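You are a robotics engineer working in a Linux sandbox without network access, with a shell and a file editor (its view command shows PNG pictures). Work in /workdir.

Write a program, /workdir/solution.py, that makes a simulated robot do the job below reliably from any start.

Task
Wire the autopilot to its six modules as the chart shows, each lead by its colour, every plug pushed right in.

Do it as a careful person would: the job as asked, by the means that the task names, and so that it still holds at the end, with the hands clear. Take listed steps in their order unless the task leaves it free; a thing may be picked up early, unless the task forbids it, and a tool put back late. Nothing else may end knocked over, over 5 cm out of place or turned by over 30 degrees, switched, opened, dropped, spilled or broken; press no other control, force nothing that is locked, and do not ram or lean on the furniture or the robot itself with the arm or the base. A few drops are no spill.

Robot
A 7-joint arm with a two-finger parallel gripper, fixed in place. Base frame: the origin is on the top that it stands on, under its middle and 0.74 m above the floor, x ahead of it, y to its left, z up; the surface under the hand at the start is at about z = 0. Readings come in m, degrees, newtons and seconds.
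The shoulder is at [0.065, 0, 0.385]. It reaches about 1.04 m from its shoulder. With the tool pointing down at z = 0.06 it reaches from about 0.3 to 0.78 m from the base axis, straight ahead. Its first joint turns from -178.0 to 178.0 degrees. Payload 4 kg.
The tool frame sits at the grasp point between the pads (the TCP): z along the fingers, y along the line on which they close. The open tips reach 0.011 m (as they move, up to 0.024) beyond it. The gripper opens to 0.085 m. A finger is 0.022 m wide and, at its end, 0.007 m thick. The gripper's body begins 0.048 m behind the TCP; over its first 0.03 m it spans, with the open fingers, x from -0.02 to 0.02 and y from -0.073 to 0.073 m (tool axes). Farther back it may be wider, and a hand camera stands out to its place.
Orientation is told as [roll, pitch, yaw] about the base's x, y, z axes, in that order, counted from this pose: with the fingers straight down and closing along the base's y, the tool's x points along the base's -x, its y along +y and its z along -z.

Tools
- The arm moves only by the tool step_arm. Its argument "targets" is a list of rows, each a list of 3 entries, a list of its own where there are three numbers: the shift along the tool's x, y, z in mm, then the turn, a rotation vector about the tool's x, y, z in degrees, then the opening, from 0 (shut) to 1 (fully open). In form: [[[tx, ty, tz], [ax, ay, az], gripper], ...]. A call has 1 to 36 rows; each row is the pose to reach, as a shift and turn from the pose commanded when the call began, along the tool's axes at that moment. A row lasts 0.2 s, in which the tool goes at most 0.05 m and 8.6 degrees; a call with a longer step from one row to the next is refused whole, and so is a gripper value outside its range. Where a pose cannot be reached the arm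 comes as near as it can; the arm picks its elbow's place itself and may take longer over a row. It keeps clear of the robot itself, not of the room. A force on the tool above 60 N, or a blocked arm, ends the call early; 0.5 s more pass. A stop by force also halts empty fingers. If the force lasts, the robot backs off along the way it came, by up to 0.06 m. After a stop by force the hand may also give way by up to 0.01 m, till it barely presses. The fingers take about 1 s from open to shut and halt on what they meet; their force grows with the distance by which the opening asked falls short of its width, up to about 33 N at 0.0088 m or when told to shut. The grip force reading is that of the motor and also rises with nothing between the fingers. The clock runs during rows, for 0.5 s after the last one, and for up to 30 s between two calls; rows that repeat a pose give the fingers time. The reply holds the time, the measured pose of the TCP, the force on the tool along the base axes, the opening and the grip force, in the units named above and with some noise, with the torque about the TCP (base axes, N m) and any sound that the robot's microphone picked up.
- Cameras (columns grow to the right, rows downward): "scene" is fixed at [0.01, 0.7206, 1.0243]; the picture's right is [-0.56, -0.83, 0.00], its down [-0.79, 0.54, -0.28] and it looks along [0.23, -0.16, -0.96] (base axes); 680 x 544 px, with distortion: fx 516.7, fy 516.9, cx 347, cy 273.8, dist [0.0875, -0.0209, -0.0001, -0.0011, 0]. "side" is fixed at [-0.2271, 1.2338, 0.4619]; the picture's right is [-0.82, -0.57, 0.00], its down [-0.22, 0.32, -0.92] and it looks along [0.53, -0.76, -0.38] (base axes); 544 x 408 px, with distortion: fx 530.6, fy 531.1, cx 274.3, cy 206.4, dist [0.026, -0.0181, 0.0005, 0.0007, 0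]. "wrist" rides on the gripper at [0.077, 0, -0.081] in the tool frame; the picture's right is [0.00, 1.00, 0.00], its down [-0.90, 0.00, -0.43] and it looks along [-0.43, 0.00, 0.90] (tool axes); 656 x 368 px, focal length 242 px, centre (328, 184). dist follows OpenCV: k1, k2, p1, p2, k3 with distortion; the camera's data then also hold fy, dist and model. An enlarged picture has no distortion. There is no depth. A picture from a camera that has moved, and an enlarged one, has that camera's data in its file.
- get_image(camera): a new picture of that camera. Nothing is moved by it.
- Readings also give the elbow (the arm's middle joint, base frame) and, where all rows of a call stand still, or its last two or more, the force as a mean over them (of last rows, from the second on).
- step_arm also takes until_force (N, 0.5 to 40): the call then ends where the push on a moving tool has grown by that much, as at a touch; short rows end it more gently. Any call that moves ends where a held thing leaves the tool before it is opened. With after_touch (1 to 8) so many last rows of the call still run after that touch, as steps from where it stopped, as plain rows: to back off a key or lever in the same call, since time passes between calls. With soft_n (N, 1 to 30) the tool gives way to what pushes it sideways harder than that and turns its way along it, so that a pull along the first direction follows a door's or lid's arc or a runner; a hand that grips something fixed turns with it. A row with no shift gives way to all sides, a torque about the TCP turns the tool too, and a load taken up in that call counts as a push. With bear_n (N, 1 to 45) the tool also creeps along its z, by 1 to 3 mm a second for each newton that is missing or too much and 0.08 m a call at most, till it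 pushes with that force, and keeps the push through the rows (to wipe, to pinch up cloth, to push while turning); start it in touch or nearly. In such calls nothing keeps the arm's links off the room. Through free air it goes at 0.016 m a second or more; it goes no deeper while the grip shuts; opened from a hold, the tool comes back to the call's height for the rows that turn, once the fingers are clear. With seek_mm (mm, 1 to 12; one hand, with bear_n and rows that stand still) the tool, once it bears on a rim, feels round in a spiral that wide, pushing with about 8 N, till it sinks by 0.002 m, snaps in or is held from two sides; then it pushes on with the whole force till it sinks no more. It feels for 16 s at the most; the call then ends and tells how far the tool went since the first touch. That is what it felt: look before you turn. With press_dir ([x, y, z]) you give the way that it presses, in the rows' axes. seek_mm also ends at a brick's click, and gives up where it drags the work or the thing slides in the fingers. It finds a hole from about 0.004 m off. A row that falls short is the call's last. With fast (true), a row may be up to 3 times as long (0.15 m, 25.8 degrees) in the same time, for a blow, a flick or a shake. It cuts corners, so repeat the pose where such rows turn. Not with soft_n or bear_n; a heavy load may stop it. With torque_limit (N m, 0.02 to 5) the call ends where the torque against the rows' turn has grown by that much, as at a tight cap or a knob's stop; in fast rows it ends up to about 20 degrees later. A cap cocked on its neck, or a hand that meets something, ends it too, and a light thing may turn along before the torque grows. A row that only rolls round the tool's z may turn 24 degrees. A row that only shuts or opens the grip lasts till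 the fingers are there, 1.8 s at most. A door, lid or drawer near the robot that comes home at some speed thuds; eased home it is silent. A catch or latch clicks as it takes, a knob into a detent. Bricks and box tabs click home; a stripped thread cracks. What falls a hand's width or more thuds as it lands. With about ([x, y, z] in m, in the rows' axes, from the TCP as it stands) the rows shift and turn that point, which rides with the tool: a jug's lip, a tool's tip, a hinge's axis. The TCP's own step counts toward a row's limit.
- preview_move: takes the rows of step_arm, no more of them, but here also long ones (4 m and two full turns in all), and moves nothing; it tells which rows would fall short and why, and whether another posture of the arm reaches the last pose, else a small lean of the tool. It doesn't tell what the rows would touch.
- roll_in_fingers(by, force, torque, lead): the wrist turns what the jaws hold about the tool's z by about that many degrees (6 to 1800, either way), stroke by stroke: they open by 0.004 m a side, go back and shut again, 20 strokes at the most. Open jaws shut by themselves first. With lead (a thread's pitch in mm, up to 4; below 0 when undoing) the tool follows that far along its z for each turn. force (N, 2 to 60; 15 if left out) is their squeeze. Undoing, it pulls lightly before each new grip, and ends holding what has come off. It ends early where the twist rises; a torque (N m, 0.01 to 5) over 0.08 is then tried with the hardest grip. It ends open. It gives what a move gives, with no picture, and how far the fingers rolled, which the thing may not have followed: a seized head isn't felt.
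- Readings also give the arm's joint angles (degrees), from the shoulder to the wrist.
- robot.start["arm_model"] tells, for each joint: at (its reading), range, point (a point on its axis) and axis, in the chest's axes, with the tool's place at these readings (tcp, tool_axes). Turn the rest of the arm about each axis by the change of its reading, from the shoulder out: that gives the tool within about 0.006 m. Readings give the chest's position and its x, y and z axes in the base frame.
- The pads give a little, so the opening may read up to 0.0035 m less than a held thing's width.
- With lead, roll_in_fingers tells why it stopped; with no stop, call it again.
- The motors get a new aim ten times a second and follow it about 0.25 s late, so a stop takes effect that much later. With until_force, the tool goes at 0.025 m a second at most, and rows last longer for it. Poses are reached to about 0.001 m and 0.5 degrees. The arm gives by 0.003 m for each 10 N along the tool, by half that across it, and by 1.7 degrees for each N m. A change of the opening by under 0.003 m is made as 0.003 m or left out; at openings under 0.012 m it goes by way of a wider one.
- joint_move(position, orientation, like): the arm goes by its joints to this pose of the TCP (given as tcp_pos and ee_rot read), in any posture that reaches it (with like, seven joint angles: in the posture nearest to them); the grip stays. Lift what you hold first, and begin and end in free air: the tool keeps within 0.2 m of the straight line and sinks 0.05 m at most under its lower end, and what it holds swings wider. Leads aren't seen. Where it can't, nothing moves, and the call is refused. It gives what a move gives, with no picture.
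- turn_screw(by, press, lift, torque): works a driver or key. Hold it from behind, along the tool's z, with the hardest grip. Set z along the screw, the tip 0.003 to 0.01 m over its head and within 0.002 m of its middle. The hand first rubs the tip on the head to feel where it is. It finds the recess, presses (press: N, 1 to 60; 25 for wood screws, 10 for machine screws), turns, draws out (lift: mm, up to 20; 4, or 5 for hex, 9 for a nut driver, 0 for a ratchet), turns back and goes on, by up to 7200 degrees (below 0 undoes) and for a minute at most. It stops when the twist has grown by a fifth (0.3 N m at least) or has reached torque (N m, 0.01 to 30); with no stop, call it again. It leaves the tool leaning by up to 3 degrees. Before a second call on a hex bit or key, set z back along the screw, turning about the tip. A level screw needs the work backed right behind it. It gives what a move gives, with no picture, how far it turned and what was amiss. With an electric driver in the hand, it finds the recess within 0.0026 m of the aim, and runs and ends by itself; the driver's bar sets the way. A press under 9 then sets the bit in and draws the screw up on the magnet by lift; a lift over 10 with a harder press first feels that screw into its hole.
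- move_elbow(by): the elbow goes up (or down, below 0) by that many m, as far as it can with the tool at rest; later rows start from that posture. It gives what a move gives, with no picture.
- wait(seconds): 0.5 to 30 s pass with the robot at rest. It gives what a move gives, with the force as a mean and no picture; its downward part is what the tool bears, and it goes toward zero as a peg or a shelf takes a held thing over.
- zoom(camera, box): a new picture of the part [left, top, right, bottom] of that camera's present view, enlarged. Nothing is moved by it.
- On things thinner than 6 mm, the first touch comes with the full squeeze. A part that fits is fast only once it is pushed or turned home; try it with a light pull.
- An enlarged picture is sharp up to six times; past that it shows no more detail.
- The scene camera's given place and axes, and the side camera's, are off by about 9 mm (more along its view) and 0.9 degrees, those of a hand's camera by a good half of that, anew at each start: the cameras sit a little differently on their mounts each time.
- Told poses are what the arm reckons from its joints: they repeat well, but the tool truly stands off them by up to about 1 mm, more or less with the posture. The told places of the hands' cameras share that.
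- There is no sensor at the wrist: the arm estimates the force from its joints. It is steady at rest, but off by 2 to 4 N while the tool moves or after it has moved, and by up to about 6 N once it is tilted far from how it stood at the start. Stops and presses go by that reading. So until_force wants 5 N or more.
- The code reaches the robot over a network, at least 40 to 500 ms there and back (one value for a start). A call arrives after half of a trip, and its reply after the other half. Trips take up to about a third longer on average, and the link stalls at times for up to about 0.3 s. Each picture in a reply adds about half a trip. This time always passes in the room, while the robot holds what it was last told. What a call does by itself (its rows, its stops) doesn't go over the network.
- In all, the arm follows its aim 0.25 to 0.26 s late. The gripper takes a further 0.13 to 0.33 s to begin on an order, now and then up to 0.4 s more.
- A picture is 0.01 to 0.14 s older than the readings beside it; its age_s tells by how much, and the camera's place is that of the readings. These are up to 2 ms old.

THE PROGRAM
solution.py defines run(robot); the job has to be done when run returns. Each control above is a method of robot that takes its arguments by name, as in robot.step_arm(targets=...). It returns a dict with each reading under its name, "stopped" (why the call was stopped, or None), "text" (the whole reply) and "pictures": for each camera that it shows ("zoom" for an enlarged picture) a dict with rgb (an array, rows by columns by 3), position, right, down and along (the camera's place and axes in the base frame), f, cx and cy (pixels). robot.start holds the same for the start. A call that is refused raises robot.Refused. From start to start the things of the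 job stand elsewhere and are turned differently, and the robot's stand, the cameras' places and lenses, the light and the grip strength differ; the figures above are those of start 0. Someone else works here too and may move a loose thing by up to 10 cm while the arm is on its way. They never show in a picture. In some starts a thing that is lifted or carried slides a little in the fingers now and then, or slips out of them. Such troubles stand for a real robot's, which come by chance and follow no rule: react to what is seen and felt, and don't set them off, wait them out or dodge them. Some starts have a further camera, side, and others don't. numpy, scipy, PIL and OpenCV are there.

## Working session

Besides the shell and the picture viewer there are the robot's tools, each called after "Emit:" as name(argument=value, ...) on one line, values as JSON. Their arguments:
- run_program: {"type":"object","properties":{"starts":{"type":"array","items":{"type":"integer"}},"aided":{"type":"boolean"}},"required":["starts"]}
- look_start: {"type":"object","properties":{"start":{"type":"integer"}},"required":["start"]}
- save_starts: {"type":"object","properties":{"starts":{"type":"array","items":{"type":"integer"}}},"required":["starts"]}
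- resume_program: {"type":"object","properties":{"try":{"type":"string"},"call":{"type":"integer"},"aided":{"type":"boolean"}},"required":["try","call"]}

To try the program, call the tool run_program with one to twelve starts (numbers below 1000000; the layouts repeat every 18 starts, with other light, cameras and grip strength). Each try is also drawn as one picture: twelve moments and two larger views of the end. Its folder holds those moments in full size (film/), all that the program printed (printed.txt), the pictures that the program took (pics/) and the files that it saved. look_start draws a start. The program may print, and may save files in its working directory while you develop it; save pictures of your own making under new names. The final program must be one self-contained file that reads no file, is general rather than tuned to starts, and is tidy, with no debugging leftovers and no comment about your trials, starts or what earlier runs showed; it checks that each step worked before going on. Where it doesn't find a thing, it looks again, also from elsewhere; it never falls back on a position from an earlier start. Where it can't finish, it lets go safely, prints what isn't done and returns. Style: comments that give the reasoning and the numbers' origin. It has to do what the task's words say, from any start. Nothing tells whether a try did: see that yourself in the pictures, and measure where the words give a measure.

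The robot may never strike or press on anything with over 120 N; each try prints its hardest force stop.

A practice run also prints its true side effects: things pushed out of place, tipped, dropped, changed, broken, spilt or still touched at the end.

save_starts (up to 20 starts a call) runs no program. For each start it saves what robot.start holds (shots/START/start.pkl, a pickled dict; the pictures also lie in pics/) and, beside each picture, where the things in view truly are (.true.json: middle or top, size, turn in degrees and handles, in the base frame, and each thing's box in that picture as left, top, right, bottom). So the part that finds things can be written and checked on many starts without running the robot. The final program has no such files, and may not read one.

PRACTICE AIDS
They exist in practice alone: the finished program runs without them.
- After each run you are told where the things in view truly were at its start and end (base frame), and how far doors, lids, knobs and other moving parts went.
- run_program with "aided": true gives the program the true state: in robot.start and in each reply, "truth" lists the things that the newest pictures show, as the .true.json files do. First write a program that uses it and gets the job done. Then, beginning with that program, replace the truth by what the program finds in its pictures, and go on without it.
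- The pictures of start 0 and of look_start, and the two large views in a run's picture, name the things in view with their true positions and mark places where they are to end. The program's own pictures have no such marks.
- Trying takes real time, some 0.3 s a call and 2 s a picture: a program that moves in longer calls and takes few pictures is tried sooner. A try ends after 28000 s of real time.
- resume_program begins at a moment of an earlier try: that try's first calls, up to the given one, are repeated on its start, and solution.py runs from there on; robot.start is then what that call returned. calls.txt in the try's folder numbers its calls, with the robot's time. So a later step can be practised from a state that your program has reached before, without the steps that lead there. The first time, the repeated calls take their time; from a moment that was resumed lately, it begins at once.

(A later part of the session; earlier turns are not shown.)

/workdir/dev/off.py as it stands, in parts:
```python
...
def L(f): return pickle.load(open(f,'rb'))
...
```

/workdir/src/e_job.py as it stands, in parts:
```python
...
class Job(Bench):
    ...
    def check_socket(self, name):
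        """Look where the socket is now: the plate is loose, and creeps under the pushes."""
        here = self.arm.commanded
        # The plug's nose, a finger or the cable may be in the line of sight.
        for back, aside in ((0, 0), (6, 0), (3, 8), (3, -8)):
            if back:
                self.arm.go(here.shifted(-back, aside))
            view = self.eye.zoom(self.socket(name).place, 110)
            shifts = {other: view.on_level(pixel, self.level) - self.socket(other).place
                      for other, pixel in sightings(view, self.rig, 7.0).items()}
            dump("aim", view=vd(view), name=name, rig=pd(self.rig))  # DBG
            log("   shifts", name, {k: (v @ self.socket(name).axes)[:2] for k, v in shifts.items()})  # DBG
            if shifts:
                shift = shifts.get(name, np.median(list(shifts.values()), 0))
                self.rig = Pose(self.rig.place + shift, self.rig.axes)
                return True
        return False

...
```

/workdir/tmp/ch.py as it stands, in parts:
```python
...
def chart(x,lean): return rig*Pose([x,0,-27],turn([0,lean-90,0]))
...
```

View /workdir/runs/054_start224/film.png

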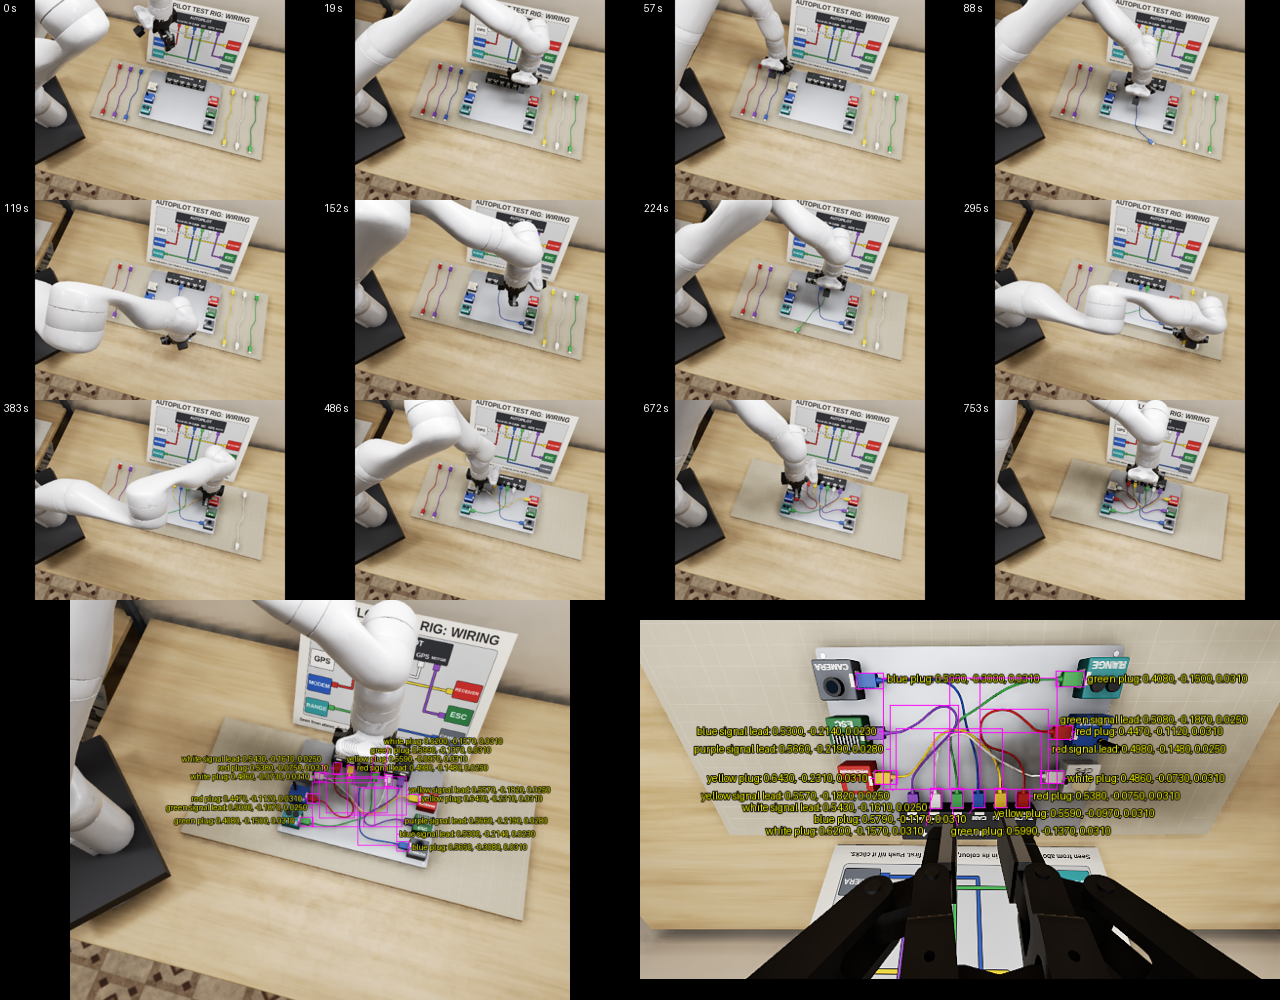

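```bash
cd /workdir && cat dev/vt.py | head -40; python3 dev/vt.py 054_start224:128:136:aim; grep -n "shifts" runs/054_start224/log.txt | head -50; head -20 runs/054_start224/log.txt
```

```text
# vt.py run t0 t1 [kinds]: montage of the dumps in a time span
exec(open('/workdir/dev/off.py').read())
ims=[]
for spec in sys.argv[1:]:
  run,t0,t1,*kinds=spec.split(':')
  for f in sorted(glob.glob(f'/workdir/runs/{run}/d*.pkl')):
    if kinds and not any(k in f.split('/')[-1] for k in kinds): continue
    d=L(f)
    if not float(t0)<=d['t']<=float(t1): continue
    for x in (d['views'] if 'views' in d else [d['view']]):
        v=mkview(x); im=np.ascontiguousarray((255*(v.rgb[:,:,::-1]/255)**0.7).astype('u1'))
        if 'plug' in d: draw(v,Pose(*d['plug']),im=im)
        cv2.putText(im,f.split('runs/')[-1][:-4]+' t%.0f '%d['t']+str(d.get('name','')),(4,20),0,.7,(255,0,255),2)
        ims.append(cv2.resize(im,(492,276),interpolation=cv2.INTER_AREA))
mont(ims,'/workdir/tmp/m.png',3); print(len(ims))
4
18:  70.7    shifts CAM {RC IN:[-0.1 -0. ], CAM:[-0.1 -0. ], I2C:[-0.1 -0.2]}
21:  87.2    shifts CAM {}
22:  89.0    shifts CAM {}
23:  90.3    shifts CAM {}
24:  91.5    shifts CAM {CAM:[ 1.4 -0.2]}
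31: 130.0    shifts CAMERA {}
32: 131.9    shifts CAMERA {}
33: 133.2    shifts CAMERA {}
34: 134.4    shifts CAMERA {CAMERA:[ 0.7 -1.1]}
43: 190.3    shifts I2C {I2C:[0.2 0.7], GPS port:[0.2 0.7]}
52: 243.4    shifts RANGE {}
53: 245.2    shifts RANGE {}
54: 246.5    shifts RANGE {}
55: 247.8    shifts RANGE {RANGE:[ 0.3 -0.8]}
65: 312.8    shifts RC IN {TELEM:[ 0.1 -0.1], RC IN:[ 0.1 -0.1]}
72: 368.8    shifts RECEIVER {}
73: 370.6    shifts RECEIVER {}
74: 371.8    shifts RECEIVER {}
75: 373.1    shifts RECEIVER {RECEIVER:[0.6 0.2]}
84: 436.0    shifts GPS port {GPS port:[0.3 0.4], MOTOR:[0.3 0.5]}
91: 472.9    shifts GPS {}
92: 474.7    shifts GPS {}
93: 476.0    shifts GPS {}
94: 477.3    shifts GPS {GPS:[0.6 0.1]}
103: 519.4    shifts TELEM {TELEM:[ 0.1 -0.2]}
110: 565.5    shifts MODEM {}
111: 567.4    shifts MODEM {}
112: 568.8    shifts MODEM {}
113: 570.1    shifts MODEM {MODEM:[ 0.4 -0.4]}
122: 612.4    shifts MOTOR {MOTOR:[ 0.3 -0.4]}
129: 649.3    shifts ESC {}
130: 651.1    shifts ESC {}
131: 652.4    shifts ESC {}
132: 653.7    shifts ESC {ESC:[ 0.9 -0. ]}
   0.0 guess [ 534. -204.   30.    0.    0.   44.] 0.77
  11.8 coarse [ 514. -188.   30.    0.    0.   43.] 0.64
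  13.6 [TELEM, RC IN, CAM, I2C, GPS port, MOTOR] [ 517.3 -184.4   29.3    0.     0.    45.3] [-0.  -0.  -0.6  0.  -0.1 -0. ]
  17.4 [TELEM, RC IN, CAM, I2C, GPS port] [ 520.4 -183.2   28.9    0.     0.    44.9] [-0.4  0.6  1.6 -0.3 -0.3  0.4]
  19.4 [RC IN, CAM, I2C, GPS port, MOTOR] [ 519.7 -183.2   29.1    0.     0.    44.9] [-0.4  0.4  1.1 -0.3 -0.3  0.4]
  21.3 [RC IN, CAM, I2C] [ 520.2 -183.3   29.1    0.     0.    44.9] [-0.7  0.5  1.2 -0.3 -0.3  0.4]
  24.8 [GPS, MODEM, RANGE] [ 530.3 -184.6   27.     0.     0.    44.9] [-8.7  4.9  5.8 -0.5 -0.2  0.4]
  36.5 seam [-0.3  0. ] [-8.7  6.4  2.6 -0.4 -0.2  0.4]
  36.5 rig [ 530.3 -184.7   30.6    0.     0.    44.8] [-9.   6.3  2.6 -0.5 -0.2  0.4] 30.60
  40.6 chart [180.   -2.  -27.8   0.    0.    0. ] [red, yellow, blue, green, white, purple, white, red, green, yellow, purple, blue]
  43.4 spot blue 480 [[0.49, [-117.  215.  -17.    3.   -1.  180.]], [0.43, [114. 214. -17.   4.  -5.  -1.]]]
  43.4 spot blue 75.00 [[0.72, [-117.  215.  -17.   -2.    2. -179.]]]
  43.4 spot blue 75.00 [[0.64, [116. 216. -18.   1.   2.   1.]]]
  51.3    likeness 0.69 0 0 0
  51.3 plug blue [115.5 214.9 -16.3   0.4   0.2  -0.1] 0.40
  58.7 grip 13.90 lean 0.40 [  4.8   0.1 -20.1   0.1   0.1   0.2] [-0.7 -0.7  1.5]
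  70.7 held w 13.90 [  4.8   0.  -20.1   0.    0.1   0. ] -> [  4.7  -0.  -20.1  -1.5   3.1   0. ] 0.49
  70.7    shifts CAM {RC IN:[-0.1 -0. ], CAM:[-0.1 -0. ], I2C:[-0.1 -0.2]}
  82.6 push CAM seek -4.50 False [ 1.4  0.5  0.2  2.7 -3.3 -1.3] [-8.4  1.1  1.7] 13.90
  87.2 held w 13.90 [  4.7  -0.  -20.1  -0.7   0.    0. ] -> [  4.8  -0.  -20.1  -0.7   3.   -0. ] 0.55
```

View /workdir/tmp/m.png

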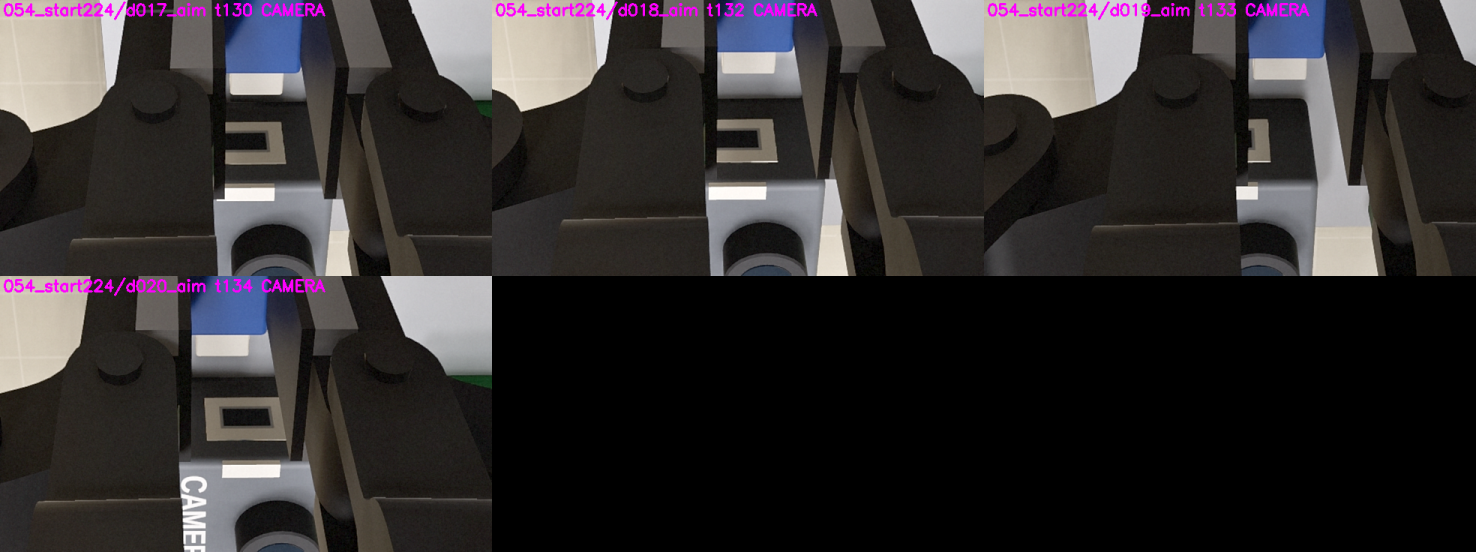

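```bash
cd /workdir && ls runs/054_start224/ | head -30; python3 - <<'E'
exec(open('/workdir/dev/off.py').read())
f=sorted(glob.glob('/workdir/runs/054_start224/d*chart.pkl'))[0]
d=L(f); im=d['view']['rgb'][::-1,::-1,::-1]
cv2.imwrite('/workdir/tmp/m.png',cv2.resize(im,None,fx=2.2,fy=2.2,interpolation=cv2.INTER_CUBIC))
E
```

```text
calls.txt
d001_seam.pkl
d002_chart.pkl
d003_spot.pkl
d004_spot.pkl
d005_spot.pkl
d006_plug.pkl
d007_held.pkl
d008_aim.pkl
d009_held.pkl
d010_aim.pkl
d011_aim.pkl
d012_aim.pkl
d013_aim.pkl
d014_spot.pkl
d015_plug.pkl
d016_held.pkl
d017_aim.pkl
d018_aim.pkl
d019_aim.pkl
d020_aim.pkl
d021_spot.pkl
d022_spot.pkl
d023_spot.pkl
d024_plug.pkl
d025_held.pkl
d026_aim.pkl
d027_spot.pkl
d028_plug.pkl
d029_held.pkl
```

View /workdir/tmp/m.png

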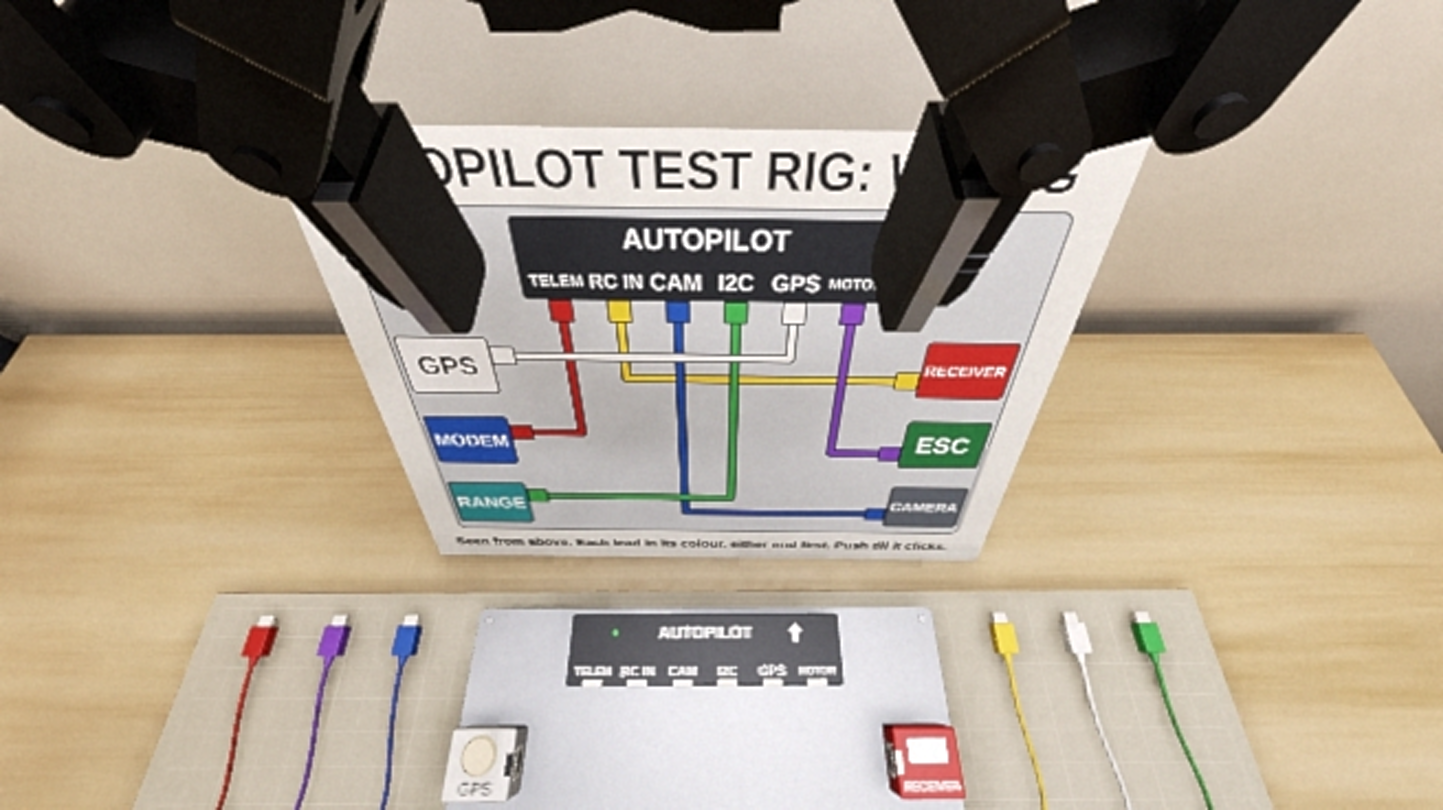

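```bash
cd /workdir && python3 - <<'E'
p='src/e_job.py'
s=open(p).read()
old='''        # The plug's nose, a finger or the cable may be in the line of sight.
        for back, aside in ((0, 0), (6, 0), (3, 8), (3, -8)):
'''
new='''        # The plug's nose, a finger or the cable may be in the line of sight. A camera that sits
        # to one side looks slantwise between the fingers, which a step to that side makes up for.
        slant = 0.7 * self.eye.error[0]
        for back, aside in ((0, 0), (6, slant), (3, slant + 7), (3, slant - 7)):
'''
assert old in s
open(p,'w').write(s.replace(old,new))
E
./build.sh final; awk 'length>110{print FILENAME": "FNR}' solution.py; grep -n "DBG\|log(\|dump(\|hook(\|open(" solution.py; cp solution.py tmp/final_055.py; rm -rf tmp/src_055; cp -r src tmp/src_055
python3 - <<'E'
import ast,re
s=open('/workdir/solution.py').read()
t=ast.parse(s)
names=set()
for n in ast.walk(t):
    if isinstance(n,(ast.FunctionDef,ast.ClassDef)): names.add(n.name)
for n in t.body:
    if isinstance(n,ast.Assign):
        for x in ast.walk(n):
            if isinstance(x,ast.Name) and isinstance(x.ctx,ast.Store): names.add(x.id)
for k in sorted(names):
    if len(re.findall(r'\b'+k+r'\b',s))<2: print('unused',k)
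E
```

```text
1477 solution.py
609:    image = cv2.GaussianBlur(np.log(rgb + 15), (0, 0), sigma)
666:    return float(colour_map(body, colour).mean() * np.exp(np.log(np.clip(means, 0.02, 1)).mean()))
unused __mul__
```

Emit:
run_program(starts=[229,230,231,232,233,234,235,236,237,242])

```text
start 229: the program ran to its end; ended at 616 s after 332 calls; force stops 0; side effects: none; picture: runs/055_start229/film.png
truly, at the start (base frame, m): red signal lead middle [0.278, 0.722, 0.011]; red plug middle [0.398, 0.722, 0.014], turned 90.0 degrees; red plug middle [0.159, 0.723, 0.014], turned 90.0 degrees; yellow signal lead middle [0.278, 0.188, 0.011]; yellow plug middle [0.397, 0.187, 0.014], turned 90.0 degrees; yellow plug middle [0.158, 0.188, 0.014], turned 90.0 degrees; blue signal lead middle [0.278, 0.617, 0.011]; blue plug middle [0.398, 0.617, 0.014], turned 90.0 degrees; blue plug middle [0.159, 0.618, 0.014], turned 90.0 degrees; green signal lead middle [0.278, 0.082, 0.011]; green plug middle [0.397, 0.082, 0.014], turned 90.0 degrees; green plug middle [0.158, 0.083, 0.014], turned 90.0 degrees; white signal lead middle [0.278, 0.135, 0.011]; white plug middle [0.397, 0.135, 0.014], turned 90.0 degrees; white plug middle [0.158, 0.136, 0.014], turned 90.0 degrees; purple signal lead middle [0.278, 0.67, 0.011]
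truly, at the end (base frame, m): red signal lead middle [0.278, 0.454, 0.027]; red plug middle [0.269, 0.514, 0.031], turned 179.0 degrees; red plug middle [0.36, 0.475, 0.031], turned -90.0 degrees; yellow signal lead middle [0.299, 0.388, 0.024]; yellow plug middle [0.36, 0.446, 0.031], turned 90.0 degrees; yellow plug middle [0.325, 0.291, 0.031], turned -178.0 degrees; blue signal lead middle [0.256, 0.383, 0.023]; blue plug middle [0.36, 0.417, 0.031], turned 91.0 degrees; blue plug middle [0.215, 0.291, 0.031], turned -179.0 degrees; green signal lead middle [0.26, 0.417, 0.025]; green plug middle [0.36, 0.388, 0.031], turned 91.0 degrees; green plug middle [0.214, 0.514, 0.031], turned 0.0 degrees; white signal lead middle [0.303, 0.413, 0.026]; white plug middle [0.36, 0.359, 0.031], turned 90.0 degrees; white plug middle [0.325, 0.514, 0.031], turned 0.0 degrees; purple signal lead middle [0.279, 0.355, 0.027]
All twelve plugs are home.

start 230: the program ran to its end; ended at 748 s after 325 calls; force stops 0; side effects: none; picture: runs/055_start230/film.png
truly, at the start (base frame, m): red signal lead middle [0.749, 0.327, 0.011]; red plug middle [0.834, 0.243, 0.014], turned 45.0 degrees; red plug middle [0.664, 0.412, 0.014], turned 45.0 degrees; yellow signal lead middle [0.371, -0.051, 0.011]; yellow plug middle [0.456, -0.136, 0.014], turned 45.0 degrees; yellow plug middle [0.287, 0.033, 0.014], turned 45.0 degrees; blue signal lead middle [0.675, 0.253, 0.011]; blue plug middle [0.76, 0.169, 0.014], turned 45.0 degrees; blue plug middle [0.59, 0.338, 0.014], turned 45.0 degrees; green signal lead middle [0.297, -0.126, 0.011]; green plug middle [0.382, -0.21, 0.014], turned 45.0 degrees; green plug middle [0.213, -0.041, 0.014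], turned 45.0 degrees; white signal lead middle [0.334, -0.088, 0.011]; white plug middle [0.419, -0.172, 0.014], turned 45.0 degrees; white plug middle [0.25, -0.004, 0.014], turned 45.0 degrees; purple signal lead middle [0.712, 0.29, 0.011]
truly, at the end (base frame, m): red signal lead middle [0.559, 0.139, 0.027]; red plug middle [0.595, 0.186, 0.031], turned 135.0 degrees; red plug middle [0.632, 0.095, 0.031], turned -135.0 degrees; yellow signal lead middle [0.526, 0.076, 0.025]; yellow plug middle [0.611, 0.074, 0.031], turned 46.0 degrees; yellow plug middle [0.477, -0.01, 0.031], turned 135.0 degrees; blue signal lead middle [0.494, 0.103, 0.023]; blue plug middle [0.399, 0.067, 0.031], turned -44.0 degrees; blue plug middle [0.591, 0.054, 0.031], turned -134.0 degrees; green signal lead middle [0.52, 0.125, 0.025]; green plug middle [0.57, 0.033, 0.031], turned 45.0 degrees; green plug middle [0.556, 0.225, 0.031], turned -46.0 degrees; white signal lead middle [0.547, 0.092, 0.026]; white plug middle [0.55, 0.013, 0.031], turned 44.0 degrees; white plug middle [0.634, 0.147, 0.031], turned -45.0 degrees; purple signal lead middle [0.49, 0.067, 0.027]
All twelve plugs are home.

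start 231: the program ran to its end; ended at 688 s after 358 calls; force stops 0; side effects: none; picture: runs/055_start231/film.png
truly, at the start (base frame, m): red signal lead middle [0.72, 0.414, 0.011]; red plug middle [0.808, 0.333, 0.014], turned 47.0 degrees; red plug middle [0.632, 0.495, 0.014], turned 47.0 degrees; yellow signal lead middle [0.357, 0.021, 0.011]; yellow plug middle [0.445, -0.06, 0.014], turned 47.0 degrees; yellow plug middle [0.269, 0.103, 0.014], turned 47.0 degrees; blue signal lead middle [0.648, 0.337, 0.011]; blue plug middle [0.737, 0.256, 0.014], turned 47.0 degrees; blue plug middle [0.561, 0.418, 0.014], turned 47.0 degrees; green signal lead middle [0.285, -0.056, 0.011]; green plug middle [0.373, -0.137, 0.014], turned 47.0 degrees; green plug middle [0.198, 0.026, 0.014], turned 47.0 degrees; white signal lead middle [0.321, -0.017, 0.011]; white plug middle [0.409, -0.098, 0.014], turned 47.0 degrees; white plug middle [0.234, 0.064, 0.014], turned 47.0 degrees; purple signal lead middle [0.684, 0.375, 0.011]
truly, at the end (base frame, m): red signal lead middle [0.537, 0.216, 0.027]; red plug middle [0.572, 0.267, 0.031], turned 136.0 degrees; red plug middle [0.612, 0.177, 0.031], turned -132.0 degrees; yellow signal lead middle [0.507, 0.154, 0.025]; yellow plug middle [0.592, 0.156, 0.031], turned 48.0 degrees; yellow plug middle [0.461, 0.067, 0.031], turned 139.0 degrees; blue signal lead middle [0.474, 0.18, 0.023]; blue plug middle [0.38, 0.141, 0.031], turned -43.0 degrees; blue plug middle [0.573, 0.135, 0.031], turned -132.0 degrees; green signal lead middle [0.5, 0.203, 0.025]; green plug middle [0.553, 0.114, 0.031], turned 47.0 degrees; green plug middle [0.532, 0.305, 0.031], turned -43.0 degrees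; white signal lead middle [0.529, 0.173, 0.026]; white plug middle [0.534, 0.093, 0.031], turned 42.0 degrees; white plug middle [0.613, 0.23, 0.031], turned -43.0 degrees; purple signal lead middle [0.471, 0.144, 0.026]
ESC: the plug has slid in the fingers
All twelve plugs are home.

start 232: the program ran to its end; ended at 663 s after 358 calls; force stops 0; side effects: none; picture: runs/055_start232/film.png
truly, at the start (base frame, m): red signal lead middle [0.3, 0.82, 0.011]; red plug middle [0.419, 0.82, 0.014], turned 90.0 degrees; red plug middle [0.18, 0.82, 0.014], turned 90.0 degrees; yellow signal lead middle [0.3, 0.285, 0.011]; yellow plug middle [0.419, 0.285, 0.014], turned 90.0 degrees; yellow plug middle [0.18, 0.285, 0.014], turned 90.0 degrees; blue signal lead middle [0.3, 0.715, 0.011]; blue plug middle [0.419, 0.715, 0.014], turned 90.0 degrees; blue plug middle [0.18, 0.715, 0.014], turned 90.0 degrees; green signal lead middle [0.3, 0.18, 0.011]; green plug middle [0.419, 0.18, 0.014], turned 90.0 degrees; green plug middle [0.18, 0.18, 0.014], turned 90.0 degrees; white signal lead middle [0.3, 0.233, 0.011]; white plug middle [0.419, 0.233, 0.014], turned 90.0 degrees; white plug middle [0.18, 0.233, 0.014], turned 90.0 degrees; purple signal lead middle [0.3, 0.767, 0.011]
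truly, at the end (base frame, m): red signal lead middle [0.3, 0.55, 0.026]; red plug middle [0.291, 0.611, 0.03], turned -179.0 degrees; red plug middle [0.382, 0.573, 0.031], turned -89.0 degrees; yellow signal lead middle [0.321, 0.483, 0.025]; yellow plug middle [0.382, 0.543, 0.031], turned 93.0 degrees; yellow plug middle [0.348, 0.388, 0.031], turned -179.0 degrees; blue signal lead middle [0.279, 0.48, 0.023]; blue plug middle [0.238, 0.388, 0.031], turned 1.0 degrees; blue plug middle [0.382, 0.514, 0.031], turned -89.0 degrees; green signal lead middle [0.282, 0.514, 0.025]; green plug middle [0.382, 0.485, 0.031], turned 91.0 degrees; green plug middle [0.236, 0.61, 0.031], turned 1.0 degrees; white signal lead middle [0.325, 0.512, 0.024]; white plug middle [0.382, 0.457, 0.031], turned 88.0 degrees; white plug middle [0.346, 0.611, 0.031], turned 1.0 degrees; purple signal lead middle [0.301, 0.45, 0.027]
TELEM: the plug lies awkwardly, so it is laid afresh first
All twelve plugs are home.

start 233: the program ran to its end; ended at 664 s after 358 calls; force stops 0; side effects: none; picture: runs/055_start233/film.png
truly, at the start (base frame, m): red signal lead middle [0.3, 0.82, 0.011]; red plug middle [0.419, 0.82, 0.014], turned 90.0 degrees; red plug middle [0.18, 0.82, 0.014], turned 90.0 degrees; yellow signal lead middle [0.3, 0.285, 0.011]; yellow plug middle [0.419, 0.285, 0.014], turned 90.0 degrees; yellow plug middle [0.18, 0.285, 0.014], turned 90.0 degrees; blue signal lead middle [0.3, 0.715, 0.011]; blue plug middle [0.419, 0.715, 0.014], turned 90.0 degrees; blue plug middle [0.18, 0.715, 0.014], turned 90.0 degrees; green signal lead middle [0.3, 0.18, 0.011]; green plug middle [0.419, 0.18, 0.014], turned 90.0 degrees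; green plug middle [0.18, 0.18, 0.014], turned 90.0 degrees; white signal lead middle [0.3, 0.233, 0.011]; white plug middle [0.419, 0.233, 0.014], turned 90.0 degrees; white plug middle [0.18, 0.233, 0.014], turned 90.0 degrees; purple signal lead middle [0.3, 0.767, 0.011]
truly, at the end (base frame, m): red signal lead middle [0.303, 0.549, 0.027]; red plug middle [0.291, 0.61, 0.03], turned 180.0 degrees; red plug middle [0.382, 0.572, 0.031], turned -90.0 degrees; yellow signal lead middle [0.321, 0.484, 0.025]; yellow plug middle [0.382, 0.543, 0.031], turned 92.0 degrees; yellow plug middle [0.348, 0.388, 0.031], turned -179.0 degrees; blue signal lead middle [0.279, 0.48, 0.023]; blue plug middle [0.238, 0.387, 0.031], turned 1.0 degrees; blue plug middle [0.382, 0.514, 0.031], turned -88.0 degrees; green signal lead middle [0.282, 0.514, 0.025]; green plug middle [0.382, 0.485, 0.031], turned 91.0 degrees; green plug middle [0.236, 0.61, 0.031], turned 0.0 degrees; white signal lead middle [0.325, 0.51, 0.026]; white plug middle [0.383, 0.457, 0.031], turned 90.0 degrees; white plug middle [0.346, 0.611, 0.031], turned 1.0 degrees; purple signal lead middle [0.301, 0.451, 0.027]
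TELEM: the plug lies awkwardly, so it is laid afresh first
All twelve plugs are home.

start 234: the program ran to its end; ended at 783 s after 368 calls; force stops 0; side effects: none; picture: runs/055_start234/film.png
truly, at the start (base frame, m): red signal lead middle [0.272, 0.828, 0.011]; red plug middle [0.391, 0.833, 0.014], turned 92.0 degrees; red plug middle [0.152, 0.825, 0.014], turned 92.0 degrees; yellow signal lead middle [0.291, 0.294, 0.011]; yellow plug middle [0.41, 0.298, 0.014], turned 92.0 degrees; yellow plug middle [0.171, 0.29, 0.014], turned 92.0 degrees; blue signal lead middle [0.275, 0.723, 0.011]; blue plug middle [0.395, 0.728, 0.014], turned 92.0 degrees; blue plug middle [0.156, 0.72, 0.014], turned 92.0 degrees; green signal lead middle [0.294, 0.189, 0.011]; green plug middle [0.414, 0.193, 0.014], turned 92.0 degrees; green plug middle [0.175, 0.185, 0.014], turned 92.0 degrees; white signal lead middle [0.292, 0.242, 0.011]; white plug middle [0.412, 0.246, 0.014], turned 92.0 degrees; white plug middle [0.173, 0.238, 0.014], turned 92.0 degrees; purple signal lead middle [0.274, 0.776, 0.011]
truly, at the end (base frame, m): red signal lead middle [0.285, 0.559, 0.027]; red plug middle [0.271, 0.619, 0.031], turned -179.0 degrees; red plug middle [0.363, 0.585, 0.031], turned -88.0 degrees; yellow signal lead middle [0.305, 0.494, 0.025]; yellow plug middle [0.364, 0.555, 0.031], turned 93.0 degrees; yellow plug middle [0.334, 0.4, 0.031], turned -177.0 degrees; blue signal lead middle [0.263, 0.49, 0.023]; blue plug middle [0.224, 0.396, 0.031], turned 2.0 degrees; blue plug middle [0.365, 0.527, 0.031], turned -87.0 degrees; green signal lead middle [0.265, 0.524, 0.025]; green plug middle [0.366, 0.498, 0.031],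 turned 93.0 degrees; green plug middle [0.216, 0.618, 0.031], turned 2.0 degrees; white signal lead middle [0.308, 0.521, 0.026]; white plug middle [0.367, 0.469, 0.031], turned 91.0 degrees; white plug middle [0.326, 0.622, 0.031], turned 2.0 degrees; purple signal lead middle [0.286, 0.461, 0.027]
TELEM: the plug lies awkwardly, so it is laid afresh first
All twelve plugs are home.

start 235: the program ran to its end; ended at 667 s after 323 calls; force stops 0; side effects: none; picture: runs/055_start235/film.png
truly, at the start (base frame, m): red signal lead middle [0.747, 0.33, 0.011]; red plug middle [0.832, 0.245, 0.014], turned 45.0 degrees; red plug middle [0.663, 0.414, 0.014], turned 45.0 degrees; yellow signal lead middle [0.369, -0.048, 0.011]; yellow plug middle [0.454, -0.133, 0.014], turned 45.0 degrees; yellow plug middle [0.285, 0.036, 0.014], turned 45.0 degrees; blue signal lead middle [0.673, 0.255, 0.011]; blue plug middle [0.758, 0.171, 0.014], turned 45.0 degrees; blue plug middle [0.589, 0.34, 0.014], turned 45.0 degrees; green signal lead middle [0.295, -0.123, 0.011]; green plug middle [0.38, -0.207, 0.014], turned 45.0 degrees; green plug middle [0.211, -0.038, 0.014], turned 45.0 degrees; white signal lead middle [0.332, -0.086, 0.011]; white plug middle [0.417, -0.17, 0.014], turned 45.0 degrees; white plug middle [0.248, -0.001, 0.014], turned 45.0 degrees; purple signal lead middle [0.71, 0.292, 0.011]
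truly, at the end (base frame, m): red signal lead middle [0.557, 0.138, 0.028]; red plug middle [0.594, 0.189, 0.031], turned 135.0 degrees; red plug middle [0.63, 0.097, 0.031], turned -134.0 degrees; yellow signal lead middle [0.525, 0.078, 0.025]; yellow plug middle [0.61, 0.077, 0.031], turned 45.0 degrees; yellow plug middle [0.475, -0.008, 0.031], turned 135.0 degrees; blue signal lead middle [0.492, 0.106, 0.023]; blue plug middle [0.589, 0.056, 0.031], turned 45.0 degrees; blue plug middle [0.397, 0.07, 0.031], turned 137.0 degrees; green signal lead middle [0.519, 0.128, 0.025]; green plug middle [0.569, 0.036, 0.031], turned 44.0 degrees; green plug middle [0.555, 0.227, 0.031], turned -45.0 degrees; white signal lead middle [0.546, 0.094, 0.026]; white plug middle [0.548, 0.015, 0.031], turned 43.0 degrees; white plug middle [0.633, 0.15, 0.031], turned -45.0 degrees; purple signal lead middle [0.488, 0.069, 0.027]
All twelve plugs are home.

start 236: the program ran to its end; ended at 701 s after 324 calls; force stops 0; side effects: none; picture: runs/055_start236/film.png
truly, at the start (base frame, m): red signal lead middle [0.293, 0.757, 0.011]; red plug middle [0.412, 0.759, 0.014], turned 91.0 degrees; red plug middle [0.173, 0.756, 0.014], turned 91.0 degrees; yellow signal lead middle [0.299, 0.223, 0.011]; yellow plug middle [0.418, 0.224, 0.014], turned 91.0 degrees; yellow plug middle [0.179, 0.221, 0.014], turned 91.0 degrees; blue signal lead middle [0.294, 0.652, 0.011]; blue plug middle [0.413, 0.654, 0.014], turned 91.0 degrees; blue plug middle [0.174, 0.651, 0.014], turned 91.0 degrees; green signal lead middle [0.3, 0.117, 0.011]; green plug middle [0.42, 0.119, 0.014], turned 91.0 degrees; green plug middle [0.181, 0.116, 0.014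], turned 91.0 degrees; white signal lead middle [0.299, 0.17, 0.011]; white plug middle [0.419, 0.172, 0.014], turned 91.0 degrees; white plug middle [0.18, 0.169, 0.014], turned 91.0 degrees; purple signal lead middle [0.293, 0.705, 0.011]
truly, at the end (base frame, m): red signal lead middle [0.299, 0.488, 0.027]; red plug middle [0.287, 0.549, 0.031], turned -179.0 degrees; red plug middle [0.378, 0.511, 0.031], turned -89.0 degrees; yellow signal lead middle [0.318, 0.422, 0.025]; yellow plug middle [0.378, 0.482, 0.031], turned 91.0 degrees; yellow plug middle [0.345, 0.327, 0.031], turned -179.0 degrees; blue signal lead middle [0.275, 0.419, 0.023]; blue plug middle [0.234, 0.326, 0.031], turned 2.0 degrees; blue plug middle [0.378, 0.453, 0.031], turned -89.0 degrees; green signal lead middle [0.278, 0.453, 0.024]; green plug middle [0.379, 0.424, 0.031], turned 91.0 degrees; green plug middle [0.232, 0.548, 0.031], turned 1.0 degrees; white signal lead middle [0.321, 0.449, 0.026]; white plug middle [0.379, 0.395, 0.031], turned 89.0 degrees; white plug middle [0.342, 0.55, 0.031], turned 1.0 degrees; purple signal lead middle [0.299, 0.39, 0.027]
All twelve plugs are home.

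start 237: the program ran to its end; ended at 623 s after 323 calls; force stops 0; side effects: none; picture: runs/055_start237/film.png
truly, at the start (base frame, m): red signal lead middle [0.289, 0.762, 0.011]; red plug middle [0.408, 0.764, 0.014], turned 91.0 degrees; red plug middle [0.169, 0.761, 0.014], turned 91.0 degrees; yellow signal lead middle [0.297, 0.228, 0.011]; yellow plug middle [0.416, 0.229, 0.014], turned 91.0 degrees; yellow plug middle [0.177, 0.226, 0.014], turned 91.0 degrees; blue signal lead middle [0.29, 0.657, 0.011]; blue plug middle [0.41, 0.659, 0.014], turned 91.0 degrees; blue plug middle [0.171, 0.656, 0.014], turned 91.0 degrees; green signal lead middle [0.298, 0.122, 0.011]; green plug middle [0.418, 0.124, 0.014], turned 91.0 degrees; green plug middle [0.179, 0.121, 0.014], turned 91.0 degrees; white signal lead middle [0.297, 0.175, 0.011]; white plug middle [0.417, 0.177, 0.014], turned 91.0 degrees; white plug middle [0.178, 0.174, 0.014], turned 91.0 degrees; purple signal lead middle [0.29, 0.71, 0.011]
truly, at the end (base frame, m): red signal lead middle [0.294, 0.493, 0.027]; red plug middle [0.283, 0.554, 0.031], turned -180.0 degrees; red plug middle [0.374, 0.517, 0.031], turned -89.0 degrees; yellow signal lead middle [0.314, 0.427, 0.025]; yellow plug middle [0.374, 0.487, 0.031], turned 92.0 degrees; yellow plug middle [0.341, 0.332, 0.031], turned -179.0 degrees; blue signal lead middle [0.272, 0.424, 0.023]; blue plug middle [0.231, 0.331, 0.031], turned 2.0 degrees; blue plug middle [0.375, 0.458, 0.031], turned -89.0 degrees; green signal lead middle [0.274, 0.458, 0.025]; green plug middle [0.375, 0.429, 0.031], turned 91.0 degrees; green plug middle [0.228, 0.553, 0.031], turned 1.0 degrees; white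 signal lead middle [0.317, 0.454, 0.026]; white plug middle [0.375, 0.401, 0.031], turned 90.0 degrees; white plug middle [0.338, 0.555, 0.031], turned 1.0 degrees; purple signal lead middle [0.295, 0.395, 0.027]
All twelve plugs are home.

start 242: the program ran to its end; ended at 586 s after 325 calls; force stops 0; side effects: none; picture: runs/055_start242/film.png
truly, at the start (base frame, m): red signal lead middle [0.305, 0.041, 0.011]; red plug middle [0.389, 0.126, 0.014], turned 135.0 degrees; red plug middle [0.22, -0.043, 0.014], turned 135.0 degrees; yellow signal lead middle [0.683, -0.337, 0.011]; yellow plug middle [0.767, -0.253, 0.014], turned 135.0 degrees; yellow plug middle [0.598, -0.422, 0.014], turned 135.0 degrees; blue signal lead middle [0.379, -0.033, 0.011]; blue plug middle [0.464, 0.052, 0.014], turned 135.0 degrees; blue plug middle [0.294, -0.117, 0.014], turned 135.0 degrees; green signal lead middle [0.757, -0.412, 0.011]; green plug middle [0.842, -0.327, 0.014], turned 135.0 degrees; green plug middle [0.672, -0.496, 0.014], turned 135.0 degrees; white signal lead middle [0.72, -0.374, 0.011]; white plug middle [0.804, -0.29, 0.014], turned 135.0 degrees; white plug middle [0.635, -0.458, 0.014], turned 135.0 degrees; purple signal lead middle [0.342, 0.004, 0.011]
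truly, at the end (base frame, m): red signal lead middle [0.495, -0.149, 0.029]; red plug middle [0.537, -0.076, 0.031], turned 134.0 degrees; red plug middle [0.446, -0.112, 0.031], turned 44.0 degrees; yellow signal lead middle [0.556, -0.182, 0.025]; yellow plug middle [0.642, -0.232, 0.031], turned 45.0 degrees; yellow plug middle [0.558, -0.097, 0.031], turned -43.0 degrees; blue signal lead middle [0.529, -0.214, 0.023]; blue plug middle [0.578, -0.118, 0.031], turned 135.0 degrees; blue plug middle [0.564, -0.309, 0.031], turned -135.0 degrees; green signal lead middle [0.507, -0.188, 0.025]; green plug middle [0.407, -0.151, 0.031], turned -135.0 degrees; green plug middle [0.599, -0.138, 0.031], turned -45.0 degrees; white signal lead middle [0.542, -0.162, 0.025]; white plug middle [0.485, -0.074, 0.031], turned -135.0 degrees; white plug middle [0.619, -0.158, 0.031], turned -46.0 degrees; purple signal lead middle [0.565, -0.218, 0.027]
All twelve plugs are home.
```

```bash
cd /workdir && cmp solution.py tmp/final_055.py && echo same; ls runs/055_start229 runs/055_start229/film | head -40; cat runs/055_start231/printed.txt; python3 - <<'E'
import cv2,glob,numpy as np
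fs=sorted(glob.glob('/workdir/runs/055_start*/film.png'))
ims=[]
for f in fs:
    im=cv2.imread(f); c=im[620:980,640:1280].copy()
    cv2.putText(c,f.split('/')[-2],(5,350),0,0.8,(255,255,255),2); ims.append(c)
for k,part in enumerate((ims[:6],ims[6:])):
    rows=[np.hstack(part[i:i+2]) for i in range(0,len(part),2)]
    cv2.imwrite('/workdir/tmp/end%d.png'%k,np.vstack(rows))
E
```

```text
same
runs/055_start229:
calls.txt
film
film.png
pics
printed.txt
solution.py

runs/055_start229/film:
00_0s.png
01_18s.png
02_46s.png
03_89s.png
04_121s.png
05_153s.png
06_204s.png
07_259s.png
08_323s.png
09_401s.png
10_502s.png
11_616s.png
ESC: the plug has slid in the fingers
All twelve plugs are home.
```

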